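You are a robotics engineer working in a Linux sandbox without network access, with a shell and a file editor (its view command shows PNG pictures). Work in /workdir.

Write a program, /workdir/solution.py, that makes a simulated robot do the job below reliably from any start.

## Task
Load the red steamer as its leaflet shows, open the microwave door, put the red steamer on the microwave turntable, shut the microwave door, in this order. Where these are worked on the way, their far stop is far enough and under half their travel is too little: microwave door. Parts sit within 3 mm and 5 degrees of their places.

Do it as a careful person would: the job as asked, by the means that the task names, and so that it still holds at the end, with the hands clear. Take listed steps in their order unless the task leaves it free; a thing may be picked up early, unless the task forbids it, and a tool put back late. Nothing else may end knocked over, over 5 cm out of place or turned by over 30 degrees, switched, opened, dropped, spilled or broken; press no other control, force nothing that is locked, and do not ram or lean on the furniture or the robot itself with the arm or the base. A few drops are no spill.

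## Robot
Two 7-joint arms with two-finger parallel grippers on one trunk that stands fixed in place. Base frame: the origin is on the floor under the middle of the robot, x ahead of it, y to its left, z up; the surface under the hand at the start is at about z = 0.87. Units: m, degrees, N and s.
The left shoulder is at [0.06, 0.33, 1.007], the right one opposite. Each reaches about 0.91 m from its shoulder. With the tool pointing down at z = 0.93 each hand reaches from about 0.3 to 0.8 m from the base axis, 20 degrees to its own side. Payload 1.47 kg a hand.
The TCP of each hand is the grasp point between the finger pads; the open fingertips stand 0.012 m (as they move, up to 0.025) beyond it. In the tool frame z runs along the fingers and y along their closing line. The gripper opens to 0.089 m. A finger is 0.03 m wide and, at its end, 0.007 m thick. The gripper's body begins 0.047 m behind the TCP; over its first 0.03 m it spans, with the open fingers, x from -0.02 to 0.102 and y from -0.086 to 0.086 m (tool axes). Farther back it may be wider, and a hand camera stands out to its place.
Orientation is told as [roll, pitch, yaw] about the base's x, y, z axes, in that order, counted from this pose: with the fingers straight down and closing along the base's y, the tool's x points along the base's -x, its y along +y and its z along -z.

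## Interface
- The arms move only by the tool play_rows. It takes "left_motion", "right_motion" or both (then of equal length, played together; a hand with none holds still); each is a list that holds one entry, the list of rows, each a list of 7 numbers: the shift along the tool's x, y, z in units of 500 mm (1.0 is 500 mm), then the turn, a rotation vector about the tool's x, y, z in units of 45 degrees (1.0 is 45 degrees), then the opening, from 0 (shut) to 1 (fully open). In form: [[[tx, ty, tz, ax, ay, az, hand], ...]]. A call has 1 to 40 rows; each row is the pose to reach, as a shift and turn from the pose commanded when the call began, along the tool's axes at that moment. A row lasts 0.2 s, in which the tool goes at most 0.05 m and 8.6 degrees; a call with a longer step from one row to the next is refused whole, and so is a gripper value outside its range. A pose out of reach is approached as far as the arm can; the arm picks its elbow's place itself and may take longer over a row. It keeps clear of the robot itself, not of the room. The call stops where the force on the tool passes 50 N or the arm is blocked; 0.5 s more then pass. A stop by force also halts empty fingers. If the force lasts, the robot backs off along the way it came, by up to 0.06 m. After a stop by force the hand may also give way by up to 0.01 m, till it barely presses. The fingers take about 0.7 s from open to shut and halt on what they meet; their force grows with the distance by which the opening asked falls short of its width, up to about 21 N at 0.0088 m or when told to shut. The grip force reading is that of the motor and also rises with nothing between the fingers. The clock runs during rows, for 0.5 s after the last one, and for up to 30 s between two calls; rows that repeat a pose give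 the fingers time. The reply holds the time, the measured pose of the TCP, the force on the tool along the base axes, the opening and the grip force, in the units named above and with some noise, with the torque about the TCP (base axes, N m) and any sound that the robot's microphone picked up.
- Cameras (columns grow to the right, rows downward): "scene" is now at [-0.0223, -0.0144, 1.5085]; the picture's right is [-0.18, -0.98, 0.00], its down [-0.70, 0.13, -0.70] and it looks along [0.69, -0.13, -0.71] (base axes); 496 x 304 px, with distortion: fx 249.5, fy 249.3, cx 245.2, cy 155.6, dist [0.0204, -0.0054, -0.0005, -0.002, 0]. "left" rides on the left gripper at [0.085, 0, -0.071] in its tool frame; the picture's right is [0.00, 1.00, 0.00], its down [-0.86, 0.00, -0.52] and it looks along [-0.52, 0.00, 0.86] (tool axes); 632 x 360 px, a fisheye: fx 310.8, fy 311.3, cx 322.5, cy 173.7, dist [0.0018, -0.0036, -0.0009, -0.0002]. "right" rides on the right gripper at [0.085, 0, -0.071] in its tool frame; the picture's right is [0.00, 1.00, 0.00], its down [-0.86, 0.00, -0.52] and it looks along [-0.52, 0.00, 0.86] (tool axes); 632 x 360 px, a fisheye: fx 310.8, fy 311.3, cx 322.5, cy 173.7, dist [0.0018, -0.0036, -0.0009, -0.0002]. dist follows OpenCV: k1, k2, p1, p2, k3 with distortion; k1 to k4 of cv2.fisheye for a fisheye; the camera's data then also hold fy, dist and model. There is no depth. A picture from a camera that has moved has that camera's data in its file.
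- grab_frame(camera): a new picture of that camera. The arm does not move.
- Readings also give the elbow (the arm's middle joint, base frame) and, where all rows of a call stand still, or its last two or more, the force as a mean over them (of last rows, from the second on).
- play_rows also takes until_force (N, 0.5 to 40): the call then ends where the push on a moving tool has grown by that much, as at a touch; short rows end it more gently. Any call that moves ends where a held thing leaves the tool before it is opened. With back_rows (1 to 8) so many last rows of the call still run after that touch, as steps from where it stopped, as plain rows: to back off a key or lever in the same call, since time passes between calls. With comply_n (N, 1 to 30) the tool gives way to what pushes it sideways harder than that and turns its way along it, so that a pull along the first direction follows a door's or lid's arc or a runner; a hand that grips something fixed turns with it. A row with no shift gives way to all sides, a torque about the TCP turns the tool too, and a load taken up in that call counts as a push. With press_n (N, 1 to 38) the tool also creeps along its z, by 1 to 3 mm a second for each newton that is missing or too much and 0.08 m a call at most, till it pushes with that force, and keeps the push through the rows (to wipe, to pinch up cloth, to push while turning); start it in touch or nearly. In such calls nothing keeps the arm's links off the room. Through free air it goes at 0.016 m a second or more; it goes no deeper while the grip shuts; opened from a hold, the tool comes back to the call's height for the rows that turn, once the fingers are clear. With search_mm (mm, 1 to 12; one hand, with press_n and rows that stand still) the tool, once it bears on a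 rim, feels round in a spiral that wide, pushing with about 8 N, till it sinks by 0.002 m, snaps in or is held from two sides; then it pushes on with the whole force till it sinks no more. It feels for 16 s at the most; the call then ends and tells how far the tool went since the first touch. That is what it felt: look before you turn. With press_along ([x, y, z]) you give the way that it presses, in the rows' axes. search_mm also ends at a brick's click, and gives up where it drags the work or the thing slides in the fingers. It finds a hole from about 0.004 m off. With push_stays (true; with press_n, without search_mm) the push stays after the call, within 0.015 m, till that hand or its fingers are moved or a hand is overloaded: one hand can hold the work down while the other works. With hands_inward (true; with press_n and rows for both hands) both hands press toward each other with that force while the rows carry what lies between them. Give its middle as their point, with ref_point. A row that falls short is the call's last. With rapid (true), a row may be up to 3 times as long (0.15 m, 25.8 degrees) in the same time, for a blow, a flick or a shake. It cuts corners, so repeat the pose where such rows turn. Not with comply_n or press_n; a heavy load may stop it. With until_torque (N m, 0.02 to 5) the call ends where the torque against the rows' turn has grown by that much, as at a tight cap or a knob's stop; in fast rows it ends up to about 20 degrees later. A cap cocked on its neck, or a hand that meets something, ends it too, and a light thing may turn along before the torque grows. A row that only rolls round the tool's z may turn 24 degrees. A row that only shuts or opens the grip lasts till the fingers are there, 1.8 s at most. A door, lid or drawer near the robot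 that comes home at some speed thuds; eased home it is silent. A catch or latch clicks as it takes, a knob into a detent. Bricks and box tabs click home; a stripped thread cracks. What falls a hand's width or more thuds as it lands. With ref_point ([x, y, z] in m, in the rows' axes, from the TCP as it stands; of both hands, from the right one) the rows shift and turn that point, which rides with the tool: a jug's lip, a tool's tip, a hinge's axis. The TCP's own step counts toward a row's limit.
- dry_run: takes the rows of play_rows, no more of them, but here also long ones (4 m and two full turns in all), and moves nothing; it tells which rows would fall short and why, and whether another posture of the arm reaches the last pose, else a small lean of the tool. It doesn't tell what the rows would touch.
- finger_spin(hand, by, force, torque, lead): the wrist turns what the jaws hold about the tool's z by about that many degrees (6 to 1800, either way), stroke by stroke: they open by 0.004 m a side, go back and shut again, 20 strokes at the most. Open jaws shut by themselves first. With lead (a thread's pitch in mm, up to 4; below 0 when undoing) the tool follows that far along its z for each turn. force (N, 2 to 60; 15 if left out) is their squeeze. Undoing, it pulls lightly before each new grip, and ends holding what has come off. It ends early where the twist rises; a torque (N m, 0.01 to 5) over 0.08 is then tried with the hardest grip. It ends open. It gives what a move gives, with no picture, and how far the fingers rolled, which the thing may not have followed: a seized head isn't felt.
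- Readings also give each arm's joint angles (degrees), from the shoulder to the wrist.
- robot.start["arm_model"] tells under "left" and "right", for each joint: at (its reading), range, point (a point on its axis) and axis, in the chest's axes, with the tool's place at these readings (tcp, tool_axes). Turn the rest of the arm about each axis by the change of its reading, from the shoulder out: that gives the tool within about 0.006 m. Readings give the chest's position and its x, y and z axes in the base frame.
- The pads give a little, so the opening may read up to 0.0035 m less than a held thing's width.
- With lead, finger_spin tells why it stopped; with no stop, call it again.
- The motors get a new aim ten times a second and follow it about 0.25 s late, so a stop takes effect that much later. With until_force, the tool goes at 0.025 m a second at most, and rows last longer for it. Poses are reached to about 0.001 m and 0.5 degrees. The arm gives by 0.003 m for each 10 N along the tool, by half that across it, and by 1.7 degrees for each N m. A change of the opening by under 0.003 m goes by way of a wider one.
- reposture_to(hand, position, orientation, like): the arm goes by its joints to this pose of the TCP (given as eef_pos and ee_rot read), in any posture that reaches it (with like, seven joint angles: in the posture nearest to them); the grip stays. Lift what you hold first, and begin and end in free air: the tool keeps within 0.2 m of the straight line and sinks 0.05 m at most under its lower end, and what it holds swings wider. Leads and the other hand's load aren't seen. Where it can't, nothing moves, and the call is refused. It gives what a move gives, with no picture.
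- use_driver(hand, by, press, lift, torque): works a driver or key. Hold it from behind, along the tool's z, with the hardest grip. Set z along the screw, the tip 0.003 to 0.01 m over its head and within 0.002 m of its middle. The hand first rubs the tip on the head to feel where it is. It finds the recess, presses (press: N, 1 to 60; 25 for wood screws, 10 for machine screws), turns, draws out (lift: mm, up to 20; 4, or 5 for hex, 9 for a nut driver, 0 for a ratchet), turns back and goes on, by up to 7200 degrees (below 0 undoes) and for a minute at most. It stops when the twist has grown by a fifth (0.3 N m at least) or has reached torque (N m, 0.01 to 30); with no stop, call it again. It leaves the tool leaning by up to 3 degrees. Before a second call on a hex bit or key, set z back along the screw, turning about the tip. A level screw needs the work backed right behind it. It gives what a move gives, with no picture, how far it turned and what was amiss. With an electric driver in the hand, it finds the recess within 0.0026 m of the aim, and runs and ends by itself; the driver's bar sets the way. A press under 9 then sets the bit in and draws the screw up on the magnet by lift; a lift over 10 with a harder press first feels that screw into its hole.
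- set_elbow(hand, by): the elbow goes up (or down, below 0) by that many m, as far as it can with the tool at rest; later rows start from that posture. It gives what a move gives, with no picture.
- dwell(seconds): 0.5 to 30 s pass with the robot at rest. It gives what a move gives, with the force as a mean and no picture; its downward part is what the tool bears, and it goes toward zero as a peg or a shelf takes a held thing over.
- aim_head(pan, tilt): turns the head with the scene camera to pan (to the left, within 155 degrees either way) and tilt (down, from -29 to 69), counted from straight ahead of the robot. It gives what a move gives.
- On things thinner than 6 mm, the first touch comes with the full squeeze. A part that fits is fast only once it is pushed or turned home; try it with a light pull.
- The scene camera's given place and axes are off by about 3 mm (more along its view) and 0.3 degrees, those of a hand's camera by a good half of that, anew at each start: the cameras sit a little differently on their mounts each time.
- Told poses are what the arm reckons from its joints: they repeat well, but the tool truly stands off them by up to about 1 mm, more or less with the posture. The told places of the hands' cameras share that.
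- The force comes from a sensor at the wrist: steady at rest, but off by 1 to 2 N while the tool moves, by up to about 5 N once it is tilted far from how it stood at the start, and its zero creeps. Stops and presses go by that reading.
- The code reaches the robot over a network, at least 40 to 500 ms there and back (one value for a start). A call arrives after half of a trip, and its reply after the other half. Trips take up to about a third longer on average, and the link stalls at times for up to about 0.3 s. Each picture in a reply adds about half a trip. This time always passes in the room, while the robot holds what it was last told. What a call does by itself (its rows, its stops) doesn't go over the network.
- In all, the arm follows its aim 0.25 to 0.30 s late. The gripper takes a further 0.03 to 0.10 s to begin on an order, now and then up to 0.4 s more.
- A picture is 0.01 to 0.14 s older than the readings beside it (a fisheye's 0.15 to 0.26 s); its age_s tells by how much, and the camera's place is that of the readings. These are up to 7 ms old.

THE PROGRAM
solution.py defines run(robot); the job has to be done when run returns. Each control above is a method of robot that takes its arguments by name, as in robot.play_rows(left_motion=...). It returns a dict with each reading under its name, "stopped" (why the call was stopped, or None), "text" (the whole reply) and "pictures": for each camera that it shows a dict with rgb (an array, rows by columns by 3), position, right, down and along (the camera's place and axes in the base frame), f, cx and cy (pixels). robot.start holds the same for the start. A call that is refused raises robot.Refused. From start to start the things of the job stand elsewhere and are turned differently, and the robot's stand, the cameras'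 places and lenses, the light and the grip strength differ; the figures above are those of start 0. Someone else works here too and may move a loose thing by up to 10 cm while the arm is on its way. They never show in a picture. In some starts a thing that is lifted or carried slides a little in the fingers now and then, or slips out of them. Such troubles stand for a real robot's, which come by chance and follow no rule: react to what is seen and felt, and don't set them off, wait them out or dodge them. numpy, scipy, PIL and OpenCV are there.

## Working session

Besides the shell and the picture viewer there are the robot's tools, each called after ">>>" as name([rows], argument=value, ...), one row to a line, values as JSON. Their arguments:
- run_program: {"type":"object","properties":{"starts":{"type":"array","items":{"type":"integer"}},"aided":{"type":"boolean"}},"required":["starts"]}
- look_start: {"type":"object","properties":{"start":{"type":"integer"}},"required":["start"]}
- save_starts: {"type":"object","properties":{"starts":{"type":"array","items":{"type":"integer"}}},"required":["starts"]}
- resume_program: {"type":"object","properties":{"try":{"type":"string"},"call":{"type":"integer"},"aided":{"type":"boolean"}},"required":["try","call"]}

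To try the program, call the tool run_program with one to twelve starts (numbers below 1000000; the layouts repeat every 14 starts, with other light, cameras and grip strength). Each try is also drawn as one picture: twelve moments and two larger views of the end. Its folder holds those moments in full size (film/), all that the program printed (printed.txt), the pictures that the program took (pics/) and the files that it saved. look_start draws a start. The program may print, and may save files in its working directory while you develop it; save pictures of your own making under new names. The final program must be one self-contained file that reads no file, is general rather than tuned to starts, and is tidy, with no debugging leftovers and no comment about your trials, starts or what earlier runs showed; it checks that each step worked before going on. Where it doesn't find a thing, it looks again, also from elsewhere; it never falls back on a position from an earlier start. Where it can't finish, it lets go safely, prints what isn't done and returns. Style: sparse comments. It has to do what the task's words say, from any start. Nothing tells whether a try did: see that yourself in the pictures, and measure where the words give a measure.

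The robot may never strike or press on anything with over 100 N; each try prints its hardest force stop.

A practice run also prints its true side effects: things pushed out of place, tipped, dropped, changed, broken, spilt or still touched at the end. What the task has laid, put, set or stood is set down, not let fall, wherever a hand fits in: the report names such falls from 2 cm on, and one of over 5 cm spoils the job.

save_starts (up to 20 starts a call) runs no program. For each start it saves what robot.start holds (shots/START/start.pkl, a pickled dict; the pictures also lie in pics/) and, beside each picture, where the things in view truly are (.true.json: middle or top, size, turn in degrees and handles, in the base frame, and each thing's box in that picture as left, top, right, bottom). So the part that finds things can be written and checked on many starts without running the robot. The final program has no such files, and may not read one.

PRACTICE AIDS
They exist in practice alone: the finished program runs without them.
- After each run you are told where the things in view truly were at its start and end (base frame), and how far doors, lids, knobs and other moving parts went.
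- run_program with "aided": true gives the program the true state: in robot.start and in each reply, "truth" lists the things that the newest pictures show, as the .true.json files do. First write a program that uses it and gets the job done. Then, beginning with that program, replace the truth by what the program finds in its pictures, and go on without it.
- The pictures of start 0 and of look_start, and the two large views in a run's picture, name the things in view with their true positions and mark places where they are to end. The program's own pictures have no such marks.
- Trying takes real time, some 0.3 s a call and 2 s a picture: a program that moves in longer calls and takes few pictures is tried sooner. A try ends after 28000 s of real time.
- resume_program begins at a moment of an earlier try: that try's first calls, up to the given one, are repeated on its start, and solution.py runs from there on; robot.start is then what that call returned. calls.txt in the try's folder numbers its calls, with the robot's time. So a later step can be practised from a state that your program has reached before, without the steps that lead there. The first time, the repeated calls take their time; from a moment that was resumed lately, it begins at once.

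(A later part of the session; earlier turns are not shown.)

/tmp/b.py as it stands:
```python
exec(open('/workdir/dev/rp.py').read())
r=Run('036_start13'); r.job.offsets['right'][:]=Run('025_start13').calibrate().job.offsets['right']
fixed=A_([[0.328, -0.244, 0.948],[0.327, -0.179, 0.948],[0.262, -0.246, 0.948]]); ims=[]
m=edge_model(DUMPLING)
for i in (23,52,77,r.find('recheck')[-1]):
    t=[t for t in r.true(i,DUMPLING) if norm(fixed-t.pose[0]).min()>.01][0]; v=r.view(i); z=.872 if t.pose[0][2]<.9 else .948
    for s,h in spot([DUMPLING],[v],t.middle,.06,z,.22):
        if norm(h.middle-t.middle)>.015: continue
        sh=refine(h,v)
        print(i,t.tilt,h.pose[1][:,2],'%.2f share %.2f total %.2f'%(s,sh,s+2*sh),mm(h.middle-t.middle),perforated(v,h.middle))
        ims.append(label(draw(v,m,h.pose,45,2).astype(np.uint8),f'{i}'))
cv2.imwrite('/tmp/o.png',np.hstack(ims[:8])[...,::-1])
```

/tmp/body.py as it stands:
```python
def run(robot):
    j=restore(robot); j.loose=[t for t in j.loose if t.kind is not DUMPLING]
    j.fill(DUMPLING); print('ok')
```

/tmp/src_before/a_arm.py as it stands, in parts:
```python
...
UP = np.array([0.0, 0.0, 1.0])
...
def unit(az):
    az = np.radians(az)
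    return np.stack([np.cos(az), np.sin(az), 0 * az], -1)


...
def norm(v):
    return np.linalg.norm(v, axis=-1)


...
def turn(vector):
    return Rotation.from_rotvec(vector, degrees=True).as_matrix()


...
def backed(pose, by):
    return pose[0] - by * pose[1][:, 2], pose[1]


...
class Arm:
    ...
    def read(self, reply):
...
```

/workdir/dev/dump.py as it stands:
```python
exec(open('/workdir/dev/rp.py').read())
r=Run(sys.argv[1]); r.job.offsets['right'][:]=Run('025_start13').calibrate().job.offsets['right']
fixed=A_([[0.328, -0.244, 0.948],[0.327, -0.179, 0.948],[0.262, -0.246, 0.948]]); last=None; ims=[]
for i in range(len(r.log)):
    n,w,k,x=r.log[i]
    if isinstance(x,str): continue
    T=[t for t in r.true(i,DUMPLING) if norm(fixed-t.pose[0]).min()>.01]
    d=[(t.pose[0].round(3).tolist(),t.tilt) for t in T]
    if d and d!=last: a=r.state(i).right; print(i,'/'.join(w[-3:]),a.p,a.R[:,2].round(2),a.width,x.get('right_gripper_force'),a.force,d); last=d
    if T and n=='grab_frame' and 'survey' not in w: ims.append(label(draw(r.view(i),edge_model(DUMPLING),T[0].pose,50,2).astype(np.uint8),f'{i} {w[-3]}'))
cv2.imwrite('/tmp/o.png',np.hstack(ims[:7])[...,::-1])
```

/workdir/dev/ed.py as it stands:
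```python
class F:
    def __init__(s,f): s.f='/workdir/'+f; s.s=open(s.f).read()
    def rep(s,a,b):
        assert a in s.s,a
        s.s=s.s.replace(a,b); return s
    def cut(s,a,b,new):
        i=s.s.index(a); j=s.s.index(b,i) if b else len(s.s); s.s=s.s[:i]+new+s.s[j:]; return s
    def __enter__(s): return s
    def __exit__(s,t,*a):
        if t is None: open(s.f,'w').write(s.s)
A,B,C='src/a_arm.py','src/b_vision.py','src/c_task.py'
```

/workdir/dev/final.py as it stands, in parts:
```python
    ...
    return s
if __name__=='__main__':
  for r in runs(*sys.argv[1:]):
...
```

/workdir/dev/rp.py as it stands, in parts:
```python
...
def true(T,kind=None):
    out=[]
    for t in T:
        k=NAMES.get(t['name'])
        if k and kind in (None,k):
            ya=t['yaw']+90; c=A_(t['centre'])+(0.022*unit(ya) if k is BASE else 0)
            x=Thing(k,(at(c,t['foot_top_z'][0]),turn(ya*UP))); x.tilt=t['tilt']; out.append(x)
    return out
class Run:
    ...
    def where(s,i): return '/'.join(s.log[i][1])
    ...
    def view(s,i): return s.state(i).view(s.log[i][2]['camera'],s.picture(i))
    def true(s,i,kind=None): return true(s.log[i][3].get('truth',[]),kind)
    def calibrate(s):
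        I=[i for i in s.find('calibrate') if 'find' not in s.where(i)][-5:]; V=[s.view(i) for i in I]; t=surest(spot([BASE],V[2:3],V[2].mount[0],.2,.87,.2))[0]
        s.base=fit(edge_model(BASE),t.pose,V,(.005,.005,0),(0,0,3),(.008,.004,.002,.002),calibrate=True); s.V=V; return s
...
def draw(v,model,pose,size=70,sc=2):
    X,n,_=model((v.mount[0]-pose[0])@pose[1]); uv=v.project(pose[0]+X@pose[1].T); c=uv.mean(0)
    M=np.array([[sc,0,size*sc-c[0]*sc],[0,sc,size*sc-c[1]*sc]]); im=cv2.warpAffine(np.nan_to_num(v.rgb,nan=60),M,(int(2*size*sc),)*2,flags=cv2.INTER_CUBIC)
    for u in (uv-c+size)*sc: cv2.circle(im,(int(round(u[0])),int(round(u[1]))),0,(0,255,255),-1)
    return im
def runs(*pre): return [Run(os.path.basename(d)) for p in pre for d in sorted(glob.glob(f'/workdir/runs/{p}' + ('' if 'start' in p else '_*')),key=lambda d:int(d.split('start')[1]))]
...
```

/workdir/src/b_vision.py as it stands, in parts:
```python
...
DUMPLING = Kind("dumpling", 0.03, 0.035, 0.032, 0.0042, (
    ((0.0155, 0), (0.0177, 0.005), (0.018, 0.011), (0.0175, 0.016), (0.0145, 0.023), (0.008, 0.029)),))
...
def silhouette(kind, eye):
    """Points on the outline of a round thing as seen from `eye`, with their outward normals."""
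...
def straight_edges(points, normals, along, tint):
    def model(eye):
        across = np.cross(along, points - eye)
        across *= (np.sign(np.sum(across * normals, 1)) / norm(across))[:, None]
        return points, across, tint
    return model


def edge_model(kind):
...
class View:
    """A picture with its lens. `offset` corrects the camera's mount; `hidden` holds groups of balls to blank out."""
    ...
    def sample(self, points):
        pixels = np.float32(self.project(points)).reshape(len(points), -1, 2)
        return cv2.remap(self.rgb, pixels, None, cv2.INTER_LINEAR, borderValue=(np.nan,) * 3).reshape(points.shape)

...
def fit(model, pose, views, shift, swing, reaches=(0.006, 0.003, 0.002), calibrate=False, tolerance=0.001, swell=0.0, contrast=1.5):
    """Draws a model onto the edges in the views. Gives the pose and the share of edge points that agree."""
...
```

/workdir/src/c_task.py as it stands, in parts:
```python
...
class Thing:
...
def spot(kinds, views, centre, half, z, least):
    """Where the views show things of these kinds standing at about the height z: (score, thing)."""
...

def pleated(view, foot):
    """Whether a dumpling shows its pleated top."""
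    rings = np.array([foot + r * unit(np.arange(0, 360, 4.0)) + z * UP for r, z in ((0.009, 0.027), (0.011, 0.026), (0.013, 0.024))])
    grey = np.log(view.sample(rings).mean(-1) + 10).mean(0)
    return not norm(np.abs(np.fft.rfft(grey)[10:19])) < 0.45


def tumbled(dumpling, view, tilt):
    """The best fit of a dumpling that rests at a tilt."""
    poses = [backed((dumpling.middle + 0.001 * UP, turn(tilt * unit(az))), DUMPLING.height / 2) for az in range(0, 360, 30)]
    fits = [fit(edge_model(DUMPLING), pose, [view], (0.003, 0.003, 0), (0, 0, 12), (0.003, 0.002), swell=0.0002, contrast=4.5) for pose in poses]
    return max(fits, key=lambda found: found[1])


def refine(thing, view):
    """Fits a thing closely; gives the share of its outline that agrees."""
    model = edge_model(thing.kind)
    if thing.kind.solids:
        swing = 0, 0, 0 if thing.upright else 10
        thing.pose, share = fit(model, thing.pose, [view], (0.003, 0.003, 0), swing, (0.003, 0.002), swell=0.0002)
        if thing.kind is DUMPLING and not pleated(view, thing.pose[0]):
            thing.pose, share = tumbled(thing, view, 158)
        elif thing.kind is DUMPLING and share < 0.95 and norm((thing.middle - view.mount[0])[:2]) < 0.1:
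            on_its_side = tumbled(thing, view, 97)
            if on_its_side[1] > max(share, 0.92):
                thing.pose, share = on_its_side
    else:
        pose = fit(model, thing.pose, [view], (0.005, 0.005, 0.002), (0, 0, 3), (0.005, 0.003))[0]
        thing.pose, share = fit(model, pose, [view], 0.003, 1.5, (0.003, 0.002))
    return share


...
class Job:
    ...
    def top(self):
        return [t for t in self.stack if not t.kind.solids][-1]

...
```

View /tmp/o.png

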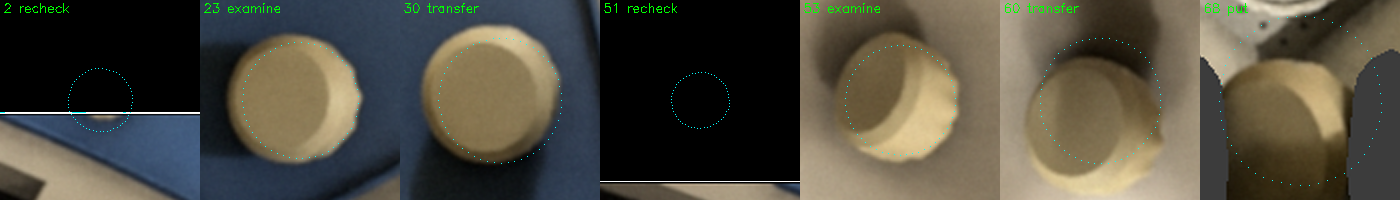

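```bash
cd /workdir && export OMP_NUM_THREADS=1; cat > /tmp/c.py <<'E'
exec(open('/workdir/dev/rp.py').read())
import pickle
D=[]
for r in runs(*sys.argv[1:]):
    if r.name[:3] in('036','037'): r.job.offsets['right'][:]=Run('025_start13').calibrate().job.offsets['right']
    else: r.calibrate()
    for i in r.pics:
        w=r.where(i)
        if not ('examine' in w and 'fill' in w or 'fill/recheck' in w): continue
        v=r.view(i); z=.872 if 'examine' in w else .948; c=v.mount[0]+v.mount[1][:,2]*(v.mount[0][2]-z-.03)/-v.mount[1][2,2]
        T=[t for t in r.true(i,DUMPLING) if abs(t.pose[0][2]-z)<.02 and norm((t.middle-c)[:2])<(.03 if z<.9 else .07)]
        if not T: continue
        H=[]
        for s,h in spot([DUMPLING],[v],c,.085,z,.25):
            t=min(T,key=lambda t:norm(t.middle-h.middle))
            if norm((t.middle-h.middle)[:2])<.012: H.append((s,h.pose,t.tilt))
        D.append((r.name,i,v.lens,v.offset.copy(),np.float16(v.rgb),H))
pickle.dump(D,open('/tmp/dump_%s.pkl'%sys.argv[1],'wb'))
E
(python3 /tmp/c.py 036 037 034 &  python3 /tmp/c.py 030; wait)
cat > /tmp/d.py <<'E'
exec(open('/workdir/dev/rp.py').read())
def load(*names):
    for n in names:
        for name,i,lens,off,rgb,H in pickle.load(open(f'/tmp/dump_{n}.pkl','rb')):
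            v=View(lens,off,[]); v.rgb=np.float32(rgb)
            for s,pose,tilt in H: yield name,i,v,s,pose,tilt
m=edge_model(DUMPLING)
def sole(rad):
    def model(eye):
        p,n=silhouette(DUMPLING,eye); out=unit(np.arange(0,360,8.0))[:45*int(eye[2]<-.2*norm(eye))]
        q,a,_=straight_edges(rad*out,out,np.cross(UP,out),None)(eye)
        return np.r_[p,q],np.r_[n,a],None
    return model
def spec(view,foot):
    rings = np.array([foot + r * unit(np.arange(0, 360, 4.0)) + z * UP for r, z in ((0.009, 0.027), (0.011, 0.026), (0.013, 0.024))])
    return np.abs(np.fft.rfft(np.log(view.sample(rings).mean(-1) + 10).mean(0)))
if __name__=='__main__':
  ims=[];k=0
  for name,i,v,s,pose,tilt in load('036'):
    if tilt<30 and (k:=k+1)%25: continue
    pose,sh=fit(m,pose,[v],(.003,.003,0),0,(.003,.002),swell=.0002); mid=Thing(DUMPLING,pose).middle
    print(name,i,tilt,'%.2f'%sh,spec(v,pose[0])[5:22].round(1))
    if tilt>30:
        for rad in (.0135,.0145,.0155):
            F=[(fit(sole(rad),backed((mid+.001*UP,turn(t*unit(az))),.015),[v],(.003,.003,0),(0,0,12),(.003,.002),swell=.0002,contrast=3,tolerance=.0007),t,az) for t in (97,131,158) for az in range(0,360,30)]
            F.sort(key=lambda f:-f[0][1]); print('    ',rad,[(round(f[0][1],2).item(),f[1],f[2]) for f in F[:5]])
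            if rad==.0145: ims.append(draw(v,sole(rad),F[0][0][0],42,2.3))
  cv2.imwrite('/tmp/o.png',np.hstack(ims[:10])[...,::-1].astype(np.uint8))
E
python3 /tmp/d.py
```

```text
036_start13 23 158 0.56 [0.3 0.2 0.1 0.  0.  0.1 0.1 0.  0.1 0.  0.  0.  0.  0.  0.  0.  0. ]
     0.0135 [(0.83, 158, 330), (0.77, 158, 300), (0.72, 97, 330), (0.62, 131, 330), (0.58, 97, 300)]
     0.0145 [(0.73, 131, 330), (0.72, 97, 330), (0.69, 131, 300), (0.68, 158, 330), (0.65, 158, 210)]
     0.0155 [(0.81, 131, 330), (0.78, 158, 300), (0.76, 158, 0), (0.76, 158, 150), (0.75, 158, 180)]
036_start13 52 97 0.75 [0.7 1.  0.9 0.7 0.5 0.7 0.2 0.2 0.4 0.1 0.  0.2 0.2 0.1 0.  0.1 0. ]
     0.0135 [(0.93, 97, 30), (0.61, 97, 60), (0.6, 97, 0), (0.59, 131, 0), (0.59, 131, 30)]
     0.0145 [(0.93, 97, 30), (0.65, 131, 150), (0.64, 158, 120), (0.62, 131, 120), (0.61, 97, 60)]
     0.0155 [(0.93, 97, 30), (0.75, 158, 150), (0.74, 158, 180), (0.7, 158, 120), (0.68, 158, 270)]
036_start13 77 97 0.82 [1.1 0.8 1.1 0.8 0.5 0.7 0.1 0.3 0.4 0.1 0.  0.1 0.1 0.  0.1 0.1 0.1]
     0.0135 [(0.88, 97, 30), (0.65, 97, 330), (0.63, 97, 0), (0.61, 158, 30), (0.57, 131, 30)]
     0.0145 [(0.88, 97, 30), (0.72, 131, 270), (0.7, 158, 150), (0.69, 131, 150), (0.68, 158, 120)]
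     0.0155 [(0.88, 97, 30), (0.76, 158, 150), (0.76, 158, 180), (0.74, 158, 270), (0.72, 158, 120)]
036_start13 104 97 0.64 [0.7 0.5 0.8 0.1 0.4 0.4 0.2 0.1 0.2 0.2 0.2 0.2 0.1 0.1 0.1 0.  0.1]
     0.0135 [(0.78, 97, 270), (0.74, 97, 300), (0.54, 97, 330), (0.53, 131, 270), (0.51, 97, 180)]
     0.0145 [(0.74, 97, 300), (0.74, 97, 270), (0.54, 97, 330), (0.53, 158, 330), (0.53, 131, 300)]
     0.0155 [(0.74, 97, 300), (0.69, 97, 270), (0.61, 131, 300), (0.58, 131, 270), (0.54, 158, 210)]
037_start13 23 158 0.60 [0.2 0.1 0.  0.1 0.1 0.1 0.  0.  0.  0.1 0.  0.  0.  0.  0.1 0.  0.1]
     0.0135 [(0.85, 158, 330), (0.77, 158, 300), (0.7, 97, 330), (0.6, 131, 330), (0.6, 158, 210)]
     0.0145 [(0.73, 131, 330), (0.7, 97, 330), (0.69, 158, 330), (0.68, 131, 300), (0.67, 158, 210)]
     0.0155 [(0.82, 158, 0), (0.8, 131, 330), (0.79, 158, 150), (0.79, 158, 300), (0.76, 158, 180)]
037_start13 53 132 0.84 [1.1 1.  0.7 0.7 0.7 0.5 0.5 0.2 0.4 0.2 0.3 0.2 0.2 0.2 0.1 0.2 0.1]
     0.0135 [(0.78, 131, 0), (0.72, 97, 0), (0.63, 97, 30), (0.6, 97, 120), (0.6, 97, 240)]
     0.0145 [(0.88, 131, 0), (0.72, 97, 0), (0.71, 131, 180), (0.68, 131, 120), (0.68, 131, 150)]
     0.0155 [(0.8, 131, 0), (0.78, 131, 30), (0.77, 131, 120), (0.74, 131, 210), (0.74, 131, 270)]
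037_start13 82 132 0.95 [1.1 0.7 1.  0.2 0.4 0.5 0.2 0.3 0.2 0.2 0.1 0.1 0.1 0.1 0.1 0.  0.1]
     0.0135 [(0.75, 131, 270), (0.7, 97, 150), (0.57, 131, 150), (0.56, 158, 240), (0.56, 131, 180)]
     0.0145 [(0.78, 131, 270), (0.75, 131, 0), (0.7, 97, 150), (0.66, 131, 180), (0.65, 131, 300)]
     0.0155 [(0.79, 131, 270), (0.75, 158, 120), (0.73, 131, 240), (0.7, 97, 150), (0.7, 158, 150)]
034_start126 391 0 1.00 [0.3 0.3 0.5 0.3 0.4 0.2 1.2 0.6 0.7 0.4 0.2 0.1 0.  0.1 0.1 0.1 0. ]
034_start128 306 0 1.00 [0.1 0.1 0.1 0.1 0.1 0.3 1.3 1.1 0.8 0.3 0.  0.1 0.1 0.  0.1 0.  0. ]
034_start131 244 0 1.00 [0.4 0.5 0.5 0.5 0.2 0.4 1.1 0.2 1.1 0.1 0.2 0.3 0.3 0.2 0.3 0.1 0.1]
034_start132 369 0 1.00 [0.1 0.3 0.2 0.1 0.  0.1 1.1 0.7 0.7 0.3 0.2 0.1 0.  0.  0.  0.  0. ]
034_start134 335 0 0.93 [0.3 0.5 0.4 0.2 0.1 0.1 1.1 0.1 1.  0.2 0.1 0.1 0.  0.1 0.  0.1 0. ]
034_start136 410 0 1.00 [0.4 0.3 0.4 0.4 0.2 0.2 0.5 0.2 0.8 0.2 0.1 0.2 0.1 0.1 0.1 0.  0.1]
034_start138 388 0 1.00 [0.4 0.5 0.  0.3 0.1 0.2 1.4 0.4 1.1 0.3 0.1 0.2 0.  0.1 0.  0.1 0. ]
```

View /tmp/o.png

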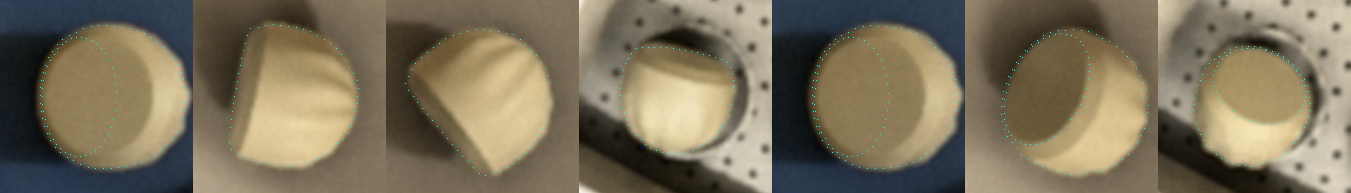

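```bash
cd /workdir && export OMP_NUM_THREADS=1 && cat > /tmp/f.py <<'E'
__name__='x'; exec(open('/tmp/d.py').read())
R=[]
for name,i,v,s,pose,tilt in load(sys.argv[1]):
    pose,sh=fit(m,pose,[v],(.003,.003,0),0,(.003,.002),swell=.0002); mid=Thing(DUMPLING,pose).middle
    S=spec(v,pose[0]); a,b=norm(S[10:15]),norm(S[5:10])
    if tilt<30: R.append((a,a/b))
    if tilt>30 or a<.6 or a/b<.9:
        F=[(fit(sole(.014),backed((mid+.001*UP,turn(t*unit(az))),.015),[v],(.003,.003,0),(0,0,12),(.003,.002),swell=.0002,contrast=3),t,az) for t in (97,131,158) for az in range(0,360,30)]
        F.sort(key=lambda f:-f[0][1]); print(name,i,round(pose[0][2],2),tilt,'share %.2f a %.2f a/b %.2f'%(sh,a,a/b),[(round(f[0][1],2).item(),f[1],f[2]) for f in F[:3]])
print(len(R),np.nanpercentile(R,[1,5,25,50],axis=0))
E
(python3 /tmp/f.py 036 > /tmp/o1 &  python3 /tmp/f.py 030 > /tmp/o2; wait); cat /tmp/o1 /tmp/o2
```

```text
036_start13 23 0.87 158 share 0.56 a 0.14 a/b 0.42 [(0.82, 158, 330), (0.79, 158, 300), (0.77, 131, 330)]
036_start13 52 0.87 97 share 0.75 a 0.81 a/b 0.45 [(1.0, 97, 30), (0.76, 131, 150), (0.73, 131, 120)]
036_start13 77 0.87 97 share 0.82 a 0.90 a/b 0.46 [(0.98, 97, 30), (0.78, 131, 120), (0.76, 131, 150)]
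036_start13 104 0.95 97 share 0.64 a 0.53 a/b 0.42 [(0.88, 97, 300), (0.87, 97, 270), (0.64, 97, 330)]
037_start13 23 0.87 158 share 0.60 a 0.13 a/b 0.45 [(0.84, 158, 330), (0.75, 131, 330), (0.74, 131, 60)]
037_start13 53 0.87 132 share 0.84 a 0.88 a/b 0.46 [(0.95, 131, 0), (0.8, 131, 180), (0.79, 97, 0)]
037_start13 82 0.95 132 share 0.95 a 0.62 a/b 0.38 [(0.9, 131, 270), (0.81, 97, 150), (0.76, 131, 0)]
034_start127 400 0.95 0 share 0.98 a 1.17 a/b 0.85 [(0.78, 158, 180), (0.76, 158, 150), (0.76, 131, 120)]
192 [[0.9284 0.9721]
 [1.0423 1.1603]
 [1.4309 1.7448]
 [1.7364 2.8246]]
030_start113 372 0.95 0 share 0.59 a 1.26 a/b 0.78 [(0.8, 97, 120), (0.77, 97, 90), (0.77, 158, 0)]
175 [[1.0604 0.9915]
 [1.2414 1.1456]
 [1.5125 1.9134]
 [1.7138 2.7496]]
```

```bash
cd /workdir && export OMP_NUM_THREADS=1 && cat > /tmp/e.py <<'E'
exec(open('/workdir/dev/ed.py').read())
with F(C) as f:
    f.cut('''def pleated(view, foot):''','''def refine(thing, view):''','''def pleated(view, foot):
    """Whether a dumpling shows the twelve pleats of its top."""
    rings = np.array([foot + r * unit(np.arange(0, 360, 4.0)) + z * UP for r, z in ((0.009, 0.027), (0.011, 0.026), (0.013, 0.024))])
    ripples = np.abs(np.fft.rfft(np.log(view.sample(rings).mean(-1) + 10).mean(0)))
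    return not norm(ripples[10:15]) < max(0.45, 0.62 * norm(ripples[5:10]))


def tumbled(dumpling, view):
    """The best fit of a dumpling at the tilts at which it can rest, by its outline and the rim of its flat underside."""
    def model(eye):
        points, normals = silhouette(DUMPLING, eye)
        out = unit(np.arange(0, 360 if eye[2] < -0.2 * norm(eye) else 0, 8.0))
        rim, across, _ = straight_edges(0.0138 * out, out, np.cross(UP, out), None)(eye)
        return np.r_[points, rim], np.r_[normals, across], None

    turns = [turn(tilt * unit(az)) for tilt in (97, 131, 158) for az in range(0, 360, 30)]
    poses = [backed((dumpling.middle + 0.001 * UP, R), DUMPLING.height / 2) for R in turns]
    fits = [fit(model, pose, [view], (0.003, 0.003, 0), (0, 0, 12), (0.003, 0.002), swell=0.0002, contrast=3) for pose in poses]
    return max(fits, key=lambda found: found[1])


''')
    f.cut('''        if thing.kind is DUMPLING and not pleated''','''    else:
        pose = fit(model, thing.pose, [view], (0.005, 0.005, 0.002)''','''        if thing.kind is DUMPLING and share > 0.4 and not pleated(view, thing.pose[0]):
            thing.pose, share = tumbled(thing, view)
''')
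E
python3 /tmp/e.py; (python3 dev/reg.py 034 2>&1 > /tmp/o1 &  python3 dev/reg.py 026 2>&1 > /tmp/o2; wait); cat /tmp/o1 /tmp/o2 | grep -v survey; python3 /tmp/b.py;  python3 dev/mk.py 025_start13 364 /tmp/body.py && sh dev/build.sh dev/exp.py
```

```text
034_start126 310 examine FALSE dumpling False [ 0.621 -0.237  0.888] ['dumpling']
249 270.6874129772186
026_start98 256 examine FALSE dumpling False [ 0.62  -0.237  0.888] ['dumpling']
026_start102 197 examine FALSE dumpling False [ 0.552 -0.299  0.888] ['dumpling']
026_start108 113 examine FALSE dumpling False [ 0.602 -0.25   0.888] ['dumpling']
026_start108 261 examine FALSE dumpling False [ 0.605 -0.19   0.888] ['dumpling']
026_start108 289 examine FALSE dumpling False [ 0.605 -0.361  0.888] ['dumpling']
026_start109 194 examine FALSE dumpling False [ 0.517 -0.362  0.888] ['dumpling']
026_start110 346 examine POSE dumpling False [ 0.555 -0.238  0.888] ['dumpling']
026_start111 286 examine FALSE dumpling True [ 0.765 -0.246  0.887] ['dumpling']
225 245.77985095977783
23 158 [-0.2082 -0.3114 -0.9272] 0.54 share 0.81 total 2.15 [ 0.8 -0.6  5. ] False
52 97 [ 0.4191 -0.8997 -0.1219] 0.48 share 1.00 total 2.48 [ 0.8 -0.1  7. ] False
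77 97 [ 0.4182 -0.9001 -0.1219] 0.51 share 0.98 total 2.47 [ 0.3 -0.2  7. ] False
104 97 [-0.955  -0.2704 -0.1219] 0.49 share 0.91 total 2.31 [-0.  -0.5  5. ] False
[ 0.2949 -0.213   0.87  ] -90.07439766447477 ['red base', 'green basket', 'corn', 'corn', 'corn', 'corn', 'white basket', 'dumpling', 'dumpling', 'dumpling'] 13
1514 solution.py
```

>>> resume_program(try="025_start13", call=365, aided=true)

```text
start 13: the program ran to its end; ended at 757 s after 105 calls; force stops 0; side effects: none; picture: runs/038_start13/film.png
truly, at the start (base frame, m): red steamer middle [0.315, -0.273, 0.885], turned -75.0 degrees; green steamer basket middle [0.323, -0.488, 0.899], turned -93.0 degrees; corn piece middle [0.714, -0.168, 0.886], turned -38.0 degrees; corn piece middle [0.595, -0.183, 0.89], turned -39.0 degrees; corn piece middle [0.615, -0.256, 0.89], turned -90.0 degrees; corn piece middle [0.615, -0.317, 0.89], turned -90.0 degrees; white steamer basket middle [0.313, -0.658, 0.899], turned -93.0 degrees; dumpling middle [0.509, -0.186, 0.889], turned 114.0 degrees; dumpling middle [0.738, -0.369, 0.885], turned 132.0 degrees; dumpling middle [0.765, -0.241, 0.885], turned 123.0 degrees; dumpling middle [0.555, -0.317, 0.889], turned -90.0 degrees; red steamer lid middle [0.302, -0.828, 0.888], turned -93.0 degrees; white vent plug middle [0.527, -0.256, 0.887], turned -101.0 degrees; microwave door middle [0.638, 0.254, 1.039], turned to 0.0 degrees (shut 0.0, open 100.0); power level key middle [0.615, 0.02, 1.096], slid to -0.0 (shut 0.0, open 0.001); one key middle [0.615, 0.034, 1.076], slid to -0.0 (shut 0.0, open 0.001)
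truly, at the end (base frame, m): red steamer middle [0.294, -0.191, 0.885], turned -180.0 degrees; green steamer basket middle [0.295, -0.212, 0.919], turned -90.0 degrees; white steamer basket middle [0.295, -0.212, 0.963], turned 0.0 degrees; dumpling middle [0.328, -0.244, 0.963], turned 55.0 degrees; dumpling middle [0.327, -0.179, 0.963], turned -167.0 degrees; dumpling middle [0.262, -0.178, 0.963], turned 20.0 degrees; dumpling middle [0.262, -0.246, 0.963], turned -91.0 degrees; red steamer lid middle [0.302, -0.828, 0.888], turned -93.0 degrees; white vent plug middle [0.527, -0.256, 0.887], turned -101.0 degrees; microwave door middle [0.638, 0.254, 1.039], turned to 0.0 degrees (shut 0.0, open 100.0); microwave turntable top [0.792, 0.257, 0.948], turned -90.0 degrees; lunch tray middle [0.56, -0.225, 0.876], turned -90.0 degrees; mug middle [0.53, -0.44, 0.917], turned -125.0 degrees; reheat key middle [0.614, -0.017, 1.094], slid to -0.0 (shut 0.0, open 0.001); hot drink key middle [0.614, -0.017, 1.068], slid to -0.0 (shut 0.0, open 0.001); ready meal key middle [0.614, -0.017, 1.0], slid to -0.0 (shut 0.0, open 0.001)
truly, parts that move: microwave door turns from 0 (shut) to 100 (open) degrees: 0 at the start, 0 to 0 on the way, 0 at the end; power level key slides from 0 (shut) to 1 (open) mm: -0 at the start, -0 to -0 on the way, -0 at the end; one key slides from 0 (shut) to 1 (open) mm: -0 at the start, -0 to -0 on the way, -0 at the end; reheat key slides from 0 (shut) to 1 (open) mm: -0 at the start, -0 to -0 on the way, -0 at the end; hot drink key slides from 0 (shut) to 1 (open) mm: -0 at the start, -0 to -0 on the way, -0 at the end; ready meal key slides from 0 (shut) to 1 (open) mm: -0 at the start, -0 to -0 on the way, -0 at the end; oats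 key slides from 0 (shut) to 1 (open) mm: -0 at the start, -0 to -0 on the way, -0 at the end; clock key slides from 0 (shut) to 1 (open) mm: -0 at the start, -0 to -0 on the way, -0 at the end
ok
```

```bash
cd /workdir && export OMP_NUM_THREADS=1 && ls && ls runs 2>/dev/null | tail -20; python3 dev/story.py 038; python3 dev/dump.py 038_start13 | tail -30; cat dev/build.sh; cat dev/wrap.py
```

```text
__pycache__
dev
pics
runs
shots
solution.py
src
start0
030_start125
031_start116
032_start117
033_start117
034_start126
034_start127
034_start128
034_start129
034_start131
034_start132
034_start133
034_start134
034_start135
034_start136
034_start138
034_start139
035_start127
036_start13
037_start13
038_start13
038_start13  |fill@0 rSePTLorePTLorePTLor
0 look/travel/swing_to [ 0.2629 -0.2278  1.0834] [ 0.46  0.23 -0.86] 0.0884 0.2 [0.  0.2 0.6] [([0.495, -0.155, 0.868], 158)]
36 put/move/play [ 0.49   -0.1635  0.9712] [ 0.37  0.58 -0.73] 0.0325 1.8 [-0.1  0.1  0.3] [([0.495, -0.155, 0.938], 158)]
37 put/travel/swing_to [ 0.5024 -0.0119  0.9766] [ 0.   -0.43 -0.9 ] 0.0325 1.6 [-0.3  0.  -0.3] [([0.502, -0.021, 0.946], 90)]
38 put/move/play [ 0.5011 -0.0122  0.9777] [ 0.   -0.42 -0.91] 0.0325 1.8 [0.3 0.  0.1] [([0.501, -0.021, 0.947], 90)]
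39 put/move/play [ 0.502  -0.0126  0.9619] [-0.   -0.42 -0.91] 0.0325 1.5 [ 0.2 -0.1  0.3] [([0.502, -0.021, 0.931], 90)]
40 settle/move/play [ 0.5022 -0.0114  0.962 ] [-0.   -0.42 -0.91] 0.0325 1.6 [-0.4 -0.3  0. ] [([0.502, -0.02, 0.931], 90)]
41 settle/move/play [ 0.5021 -0.0127  0.9619] [-0.   -0.42 -0.91] 0.0325 1.7 [-0.3 -0.1  0.2] [([0.502, -0.021, 0.931], 90)]
42 lower/touch/play [ 0.5021 -0.0115  0.9166] [-0.   -0.42 -0.91] 0.0325 1.7 [ 0.1 -0.1  0.3] [([0.502, -0.02, 0.886], 90)]
43 lower/touch/play [ 0.5016 -0.012   0.9007] [ 0.   -0.42 -0.91] 0.0328 1.7 [0.6 0.1 2.1] [([0.502, -0.021, 0.87], 90)]
44 let_go/grip/play [ 0.5017 -0.0121  0.8997] [ 0.   -0.42 -0.91] 0.0411 0.1 [0.13 0.07 0.8 ] [([0.498, -0.021, 0.866], 90)]
45 let_go/move/play [0.5015 0.0132 0.9545] [ 0.   -0.42 -0.91] 0.0411 0.0 [ 0.4 -0.2  0.6] [([0.495, -0.021, 0.863], 93)]
60 pick/grip/play [ 0.4958 -0.0362  0.8977] [ 0.04  0.61 -0.79] 0.0328 2.2 [-0.08  0.17  1.35] [([0.497, -0.021, 0.863], 93)]
62 put/move/play [ 0.495  -0.0362  0.9677] [ 0.04  0.61 -0.79] 0.0328 1.3 [0.  0.2 0.6] [([0.496, -0.021, 0.933], 93)]
63 put/travel/swing_to [ 0.4988 -0.092   0.9676] [ 0.17  0.18 -0.97] 0.0328 1.4 [0.1 0.2 0.3] [([0.501, -0.085, 0.922], 64)]
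64 put/travel/swing_to [ 0.4883 -0.0261  0.9732] [ 0.84  0.22 -0.5 ] 0.0325 2.0 [-0.1  0.1  0.3] [([0.502, -0.022, 0.945], 5)]
66 put/move/play [ 0.4885 -0.0274  0.9578] [ 0.84  0.22 -0.5 ] 0.0325 1.6 [-0.3  0.2  0.8] [([0.502, -0.023, 0.93], 5)]
67 settle/move/play [ 0.4885 -0.0265  0.9578] [ 0.83  0.23 -0.5 ] 0.0325 1.2 [-0.3  0.   0.8] [([0.502, -0.022, 0.93], 5)]
68 settle/move/play [ 0.4885 -0.0261  0.9581] [ 0.84  0.22 -0.5 ] 0.0325 1.6 [-0.2 -0.1  0.6] [([0.502, -0.022, 0.931], 5)]
69 lower/touch/play [ 0.4882 -0.026   0.912 ] [ 0.84  0.22 -0.5 ] 0.0325 1.6 [-0.4  0.   0.6] [([0.502, -0.022, 0.884], 5)]
70 lower/touch/play [ 0.4885 -0.0275  0.8963] [ 0.84  0.22 -0.5 ] 0.0325 0.8 [0.  0.5 1.5] [([0.503, -0.023, 0.87], 1)]
71 let_go/grip/play [ 0.4885 -0.0275  0.8963] [ 0.84  0.22 -0.5 ] 0.0411 0.0 [-0.03  0.13  1.05] [([0.503, -0.023, 0.87], 0)]
89 pick/grip/play [ 0.505  -0.0203  0.8968] [-0. -0. -1.] 0.0325 1.7 [ 0.15 -0.07  0.61] [([0.504, -0.023, 0.87], 0)]
91 put/move/play [ 0.5049 -0.0206  0.967 ] [-0. -0. -1.] 0.0325 0.8 [0.1 0.1 0.2] [([0.503, -0.024, 0.94], 0)]
92 put/travel/swing_to [ 0.2648 -0.1818  1.0518] [-0. -0. -1.] 0.0325 1.0 [0.5 0.1 0.2] [([0.262, -0.179, 1.025], 0)]
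95 put/move/play [ 0.2646 -0.1809  1.0369] [ 0. -0. -1.] 0.0325 1.1 [0.  0.  0.7] [([0.262, -0.178, 1.01], 0)]
96 settle/move/play [ 0.2646 -0.1819  1.037 ] [ 0. -0. -1.] 0.0325 1.6 [ 0.1 -0.2  0.4] [([0.262, -0.179, 1.01], 0)]
97 settle/move/play [ 0.2655 -0.182   1.037 ] [ 0. -0. -1.] 0.0325 1.3 [0.2 0.  0.2] [([0.263, -0.179, 1.01], 0)]
98 lower/touch/play [ 0.2643 -0.181   0.9901] [ 0. -0. -1.] 0.0325 1.2 [0.5 0.2 0.5] [([0.262, -0.178, 0.963], 0)]
99 lower/touch/play [ 0.2645 -0.1809  0.977 ] [ 0. -0. -1.] 0.0328 1.3 [ 0.1 -0.2  1.2] [([0.262, -0.178, 0.95], 0)]
100 let_go/grip/play [ 0.2645 -0.1809  0.977 ] [ 0. -0. -1.] 0.0416 0.1 [0.18 0.01 0.68] [([0.262, -0.178, 0.948], 0)]
cd /workdir; cat src/a_arm.py src/b_vision.py src/c_task.py "$@" > solution.py; mkdir -p dev/ver; cp solution.py dev/ver/$(date +%d_%H%M%S).py; python3 -m py_compile solution.py; wc -l solution.py


import pickle, time, sys, traceback
class Logged:
    def __init__(s, robot):
        s._r=robot; s.start=robot.start; s.Refused=robot.Refused; s.log=[]
    def __getattr__(s, name):
        def call(**kw):
            where=[f.name for f in traceback.extract_stack()[:-1] if f.filename==call.__code__.co_filename and f.name[0]!="<" and f.name!="run"]
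            try: r=getattr(s._r,name)(**kw)
            except s.Refused as e: s.log.append((name,where,kw,str(e))); raise
            s.log.append((name,where,kw,{k:({c:{a:b for a,b in p.items() if a!="rgb"} for c,p in v.items()} if k=="pictures" else v) for k,v in r.items()}))
            return r
        return call
_run=run
def run(robot):
    L=Logged(robot); t=time.process_time()
    try: _run(L)
    except Exception: print(traceback.format_exc()[-500:])
    finally: pickle.dump((dict(robot.start),L.log),open("log.pkl","wb"))
```

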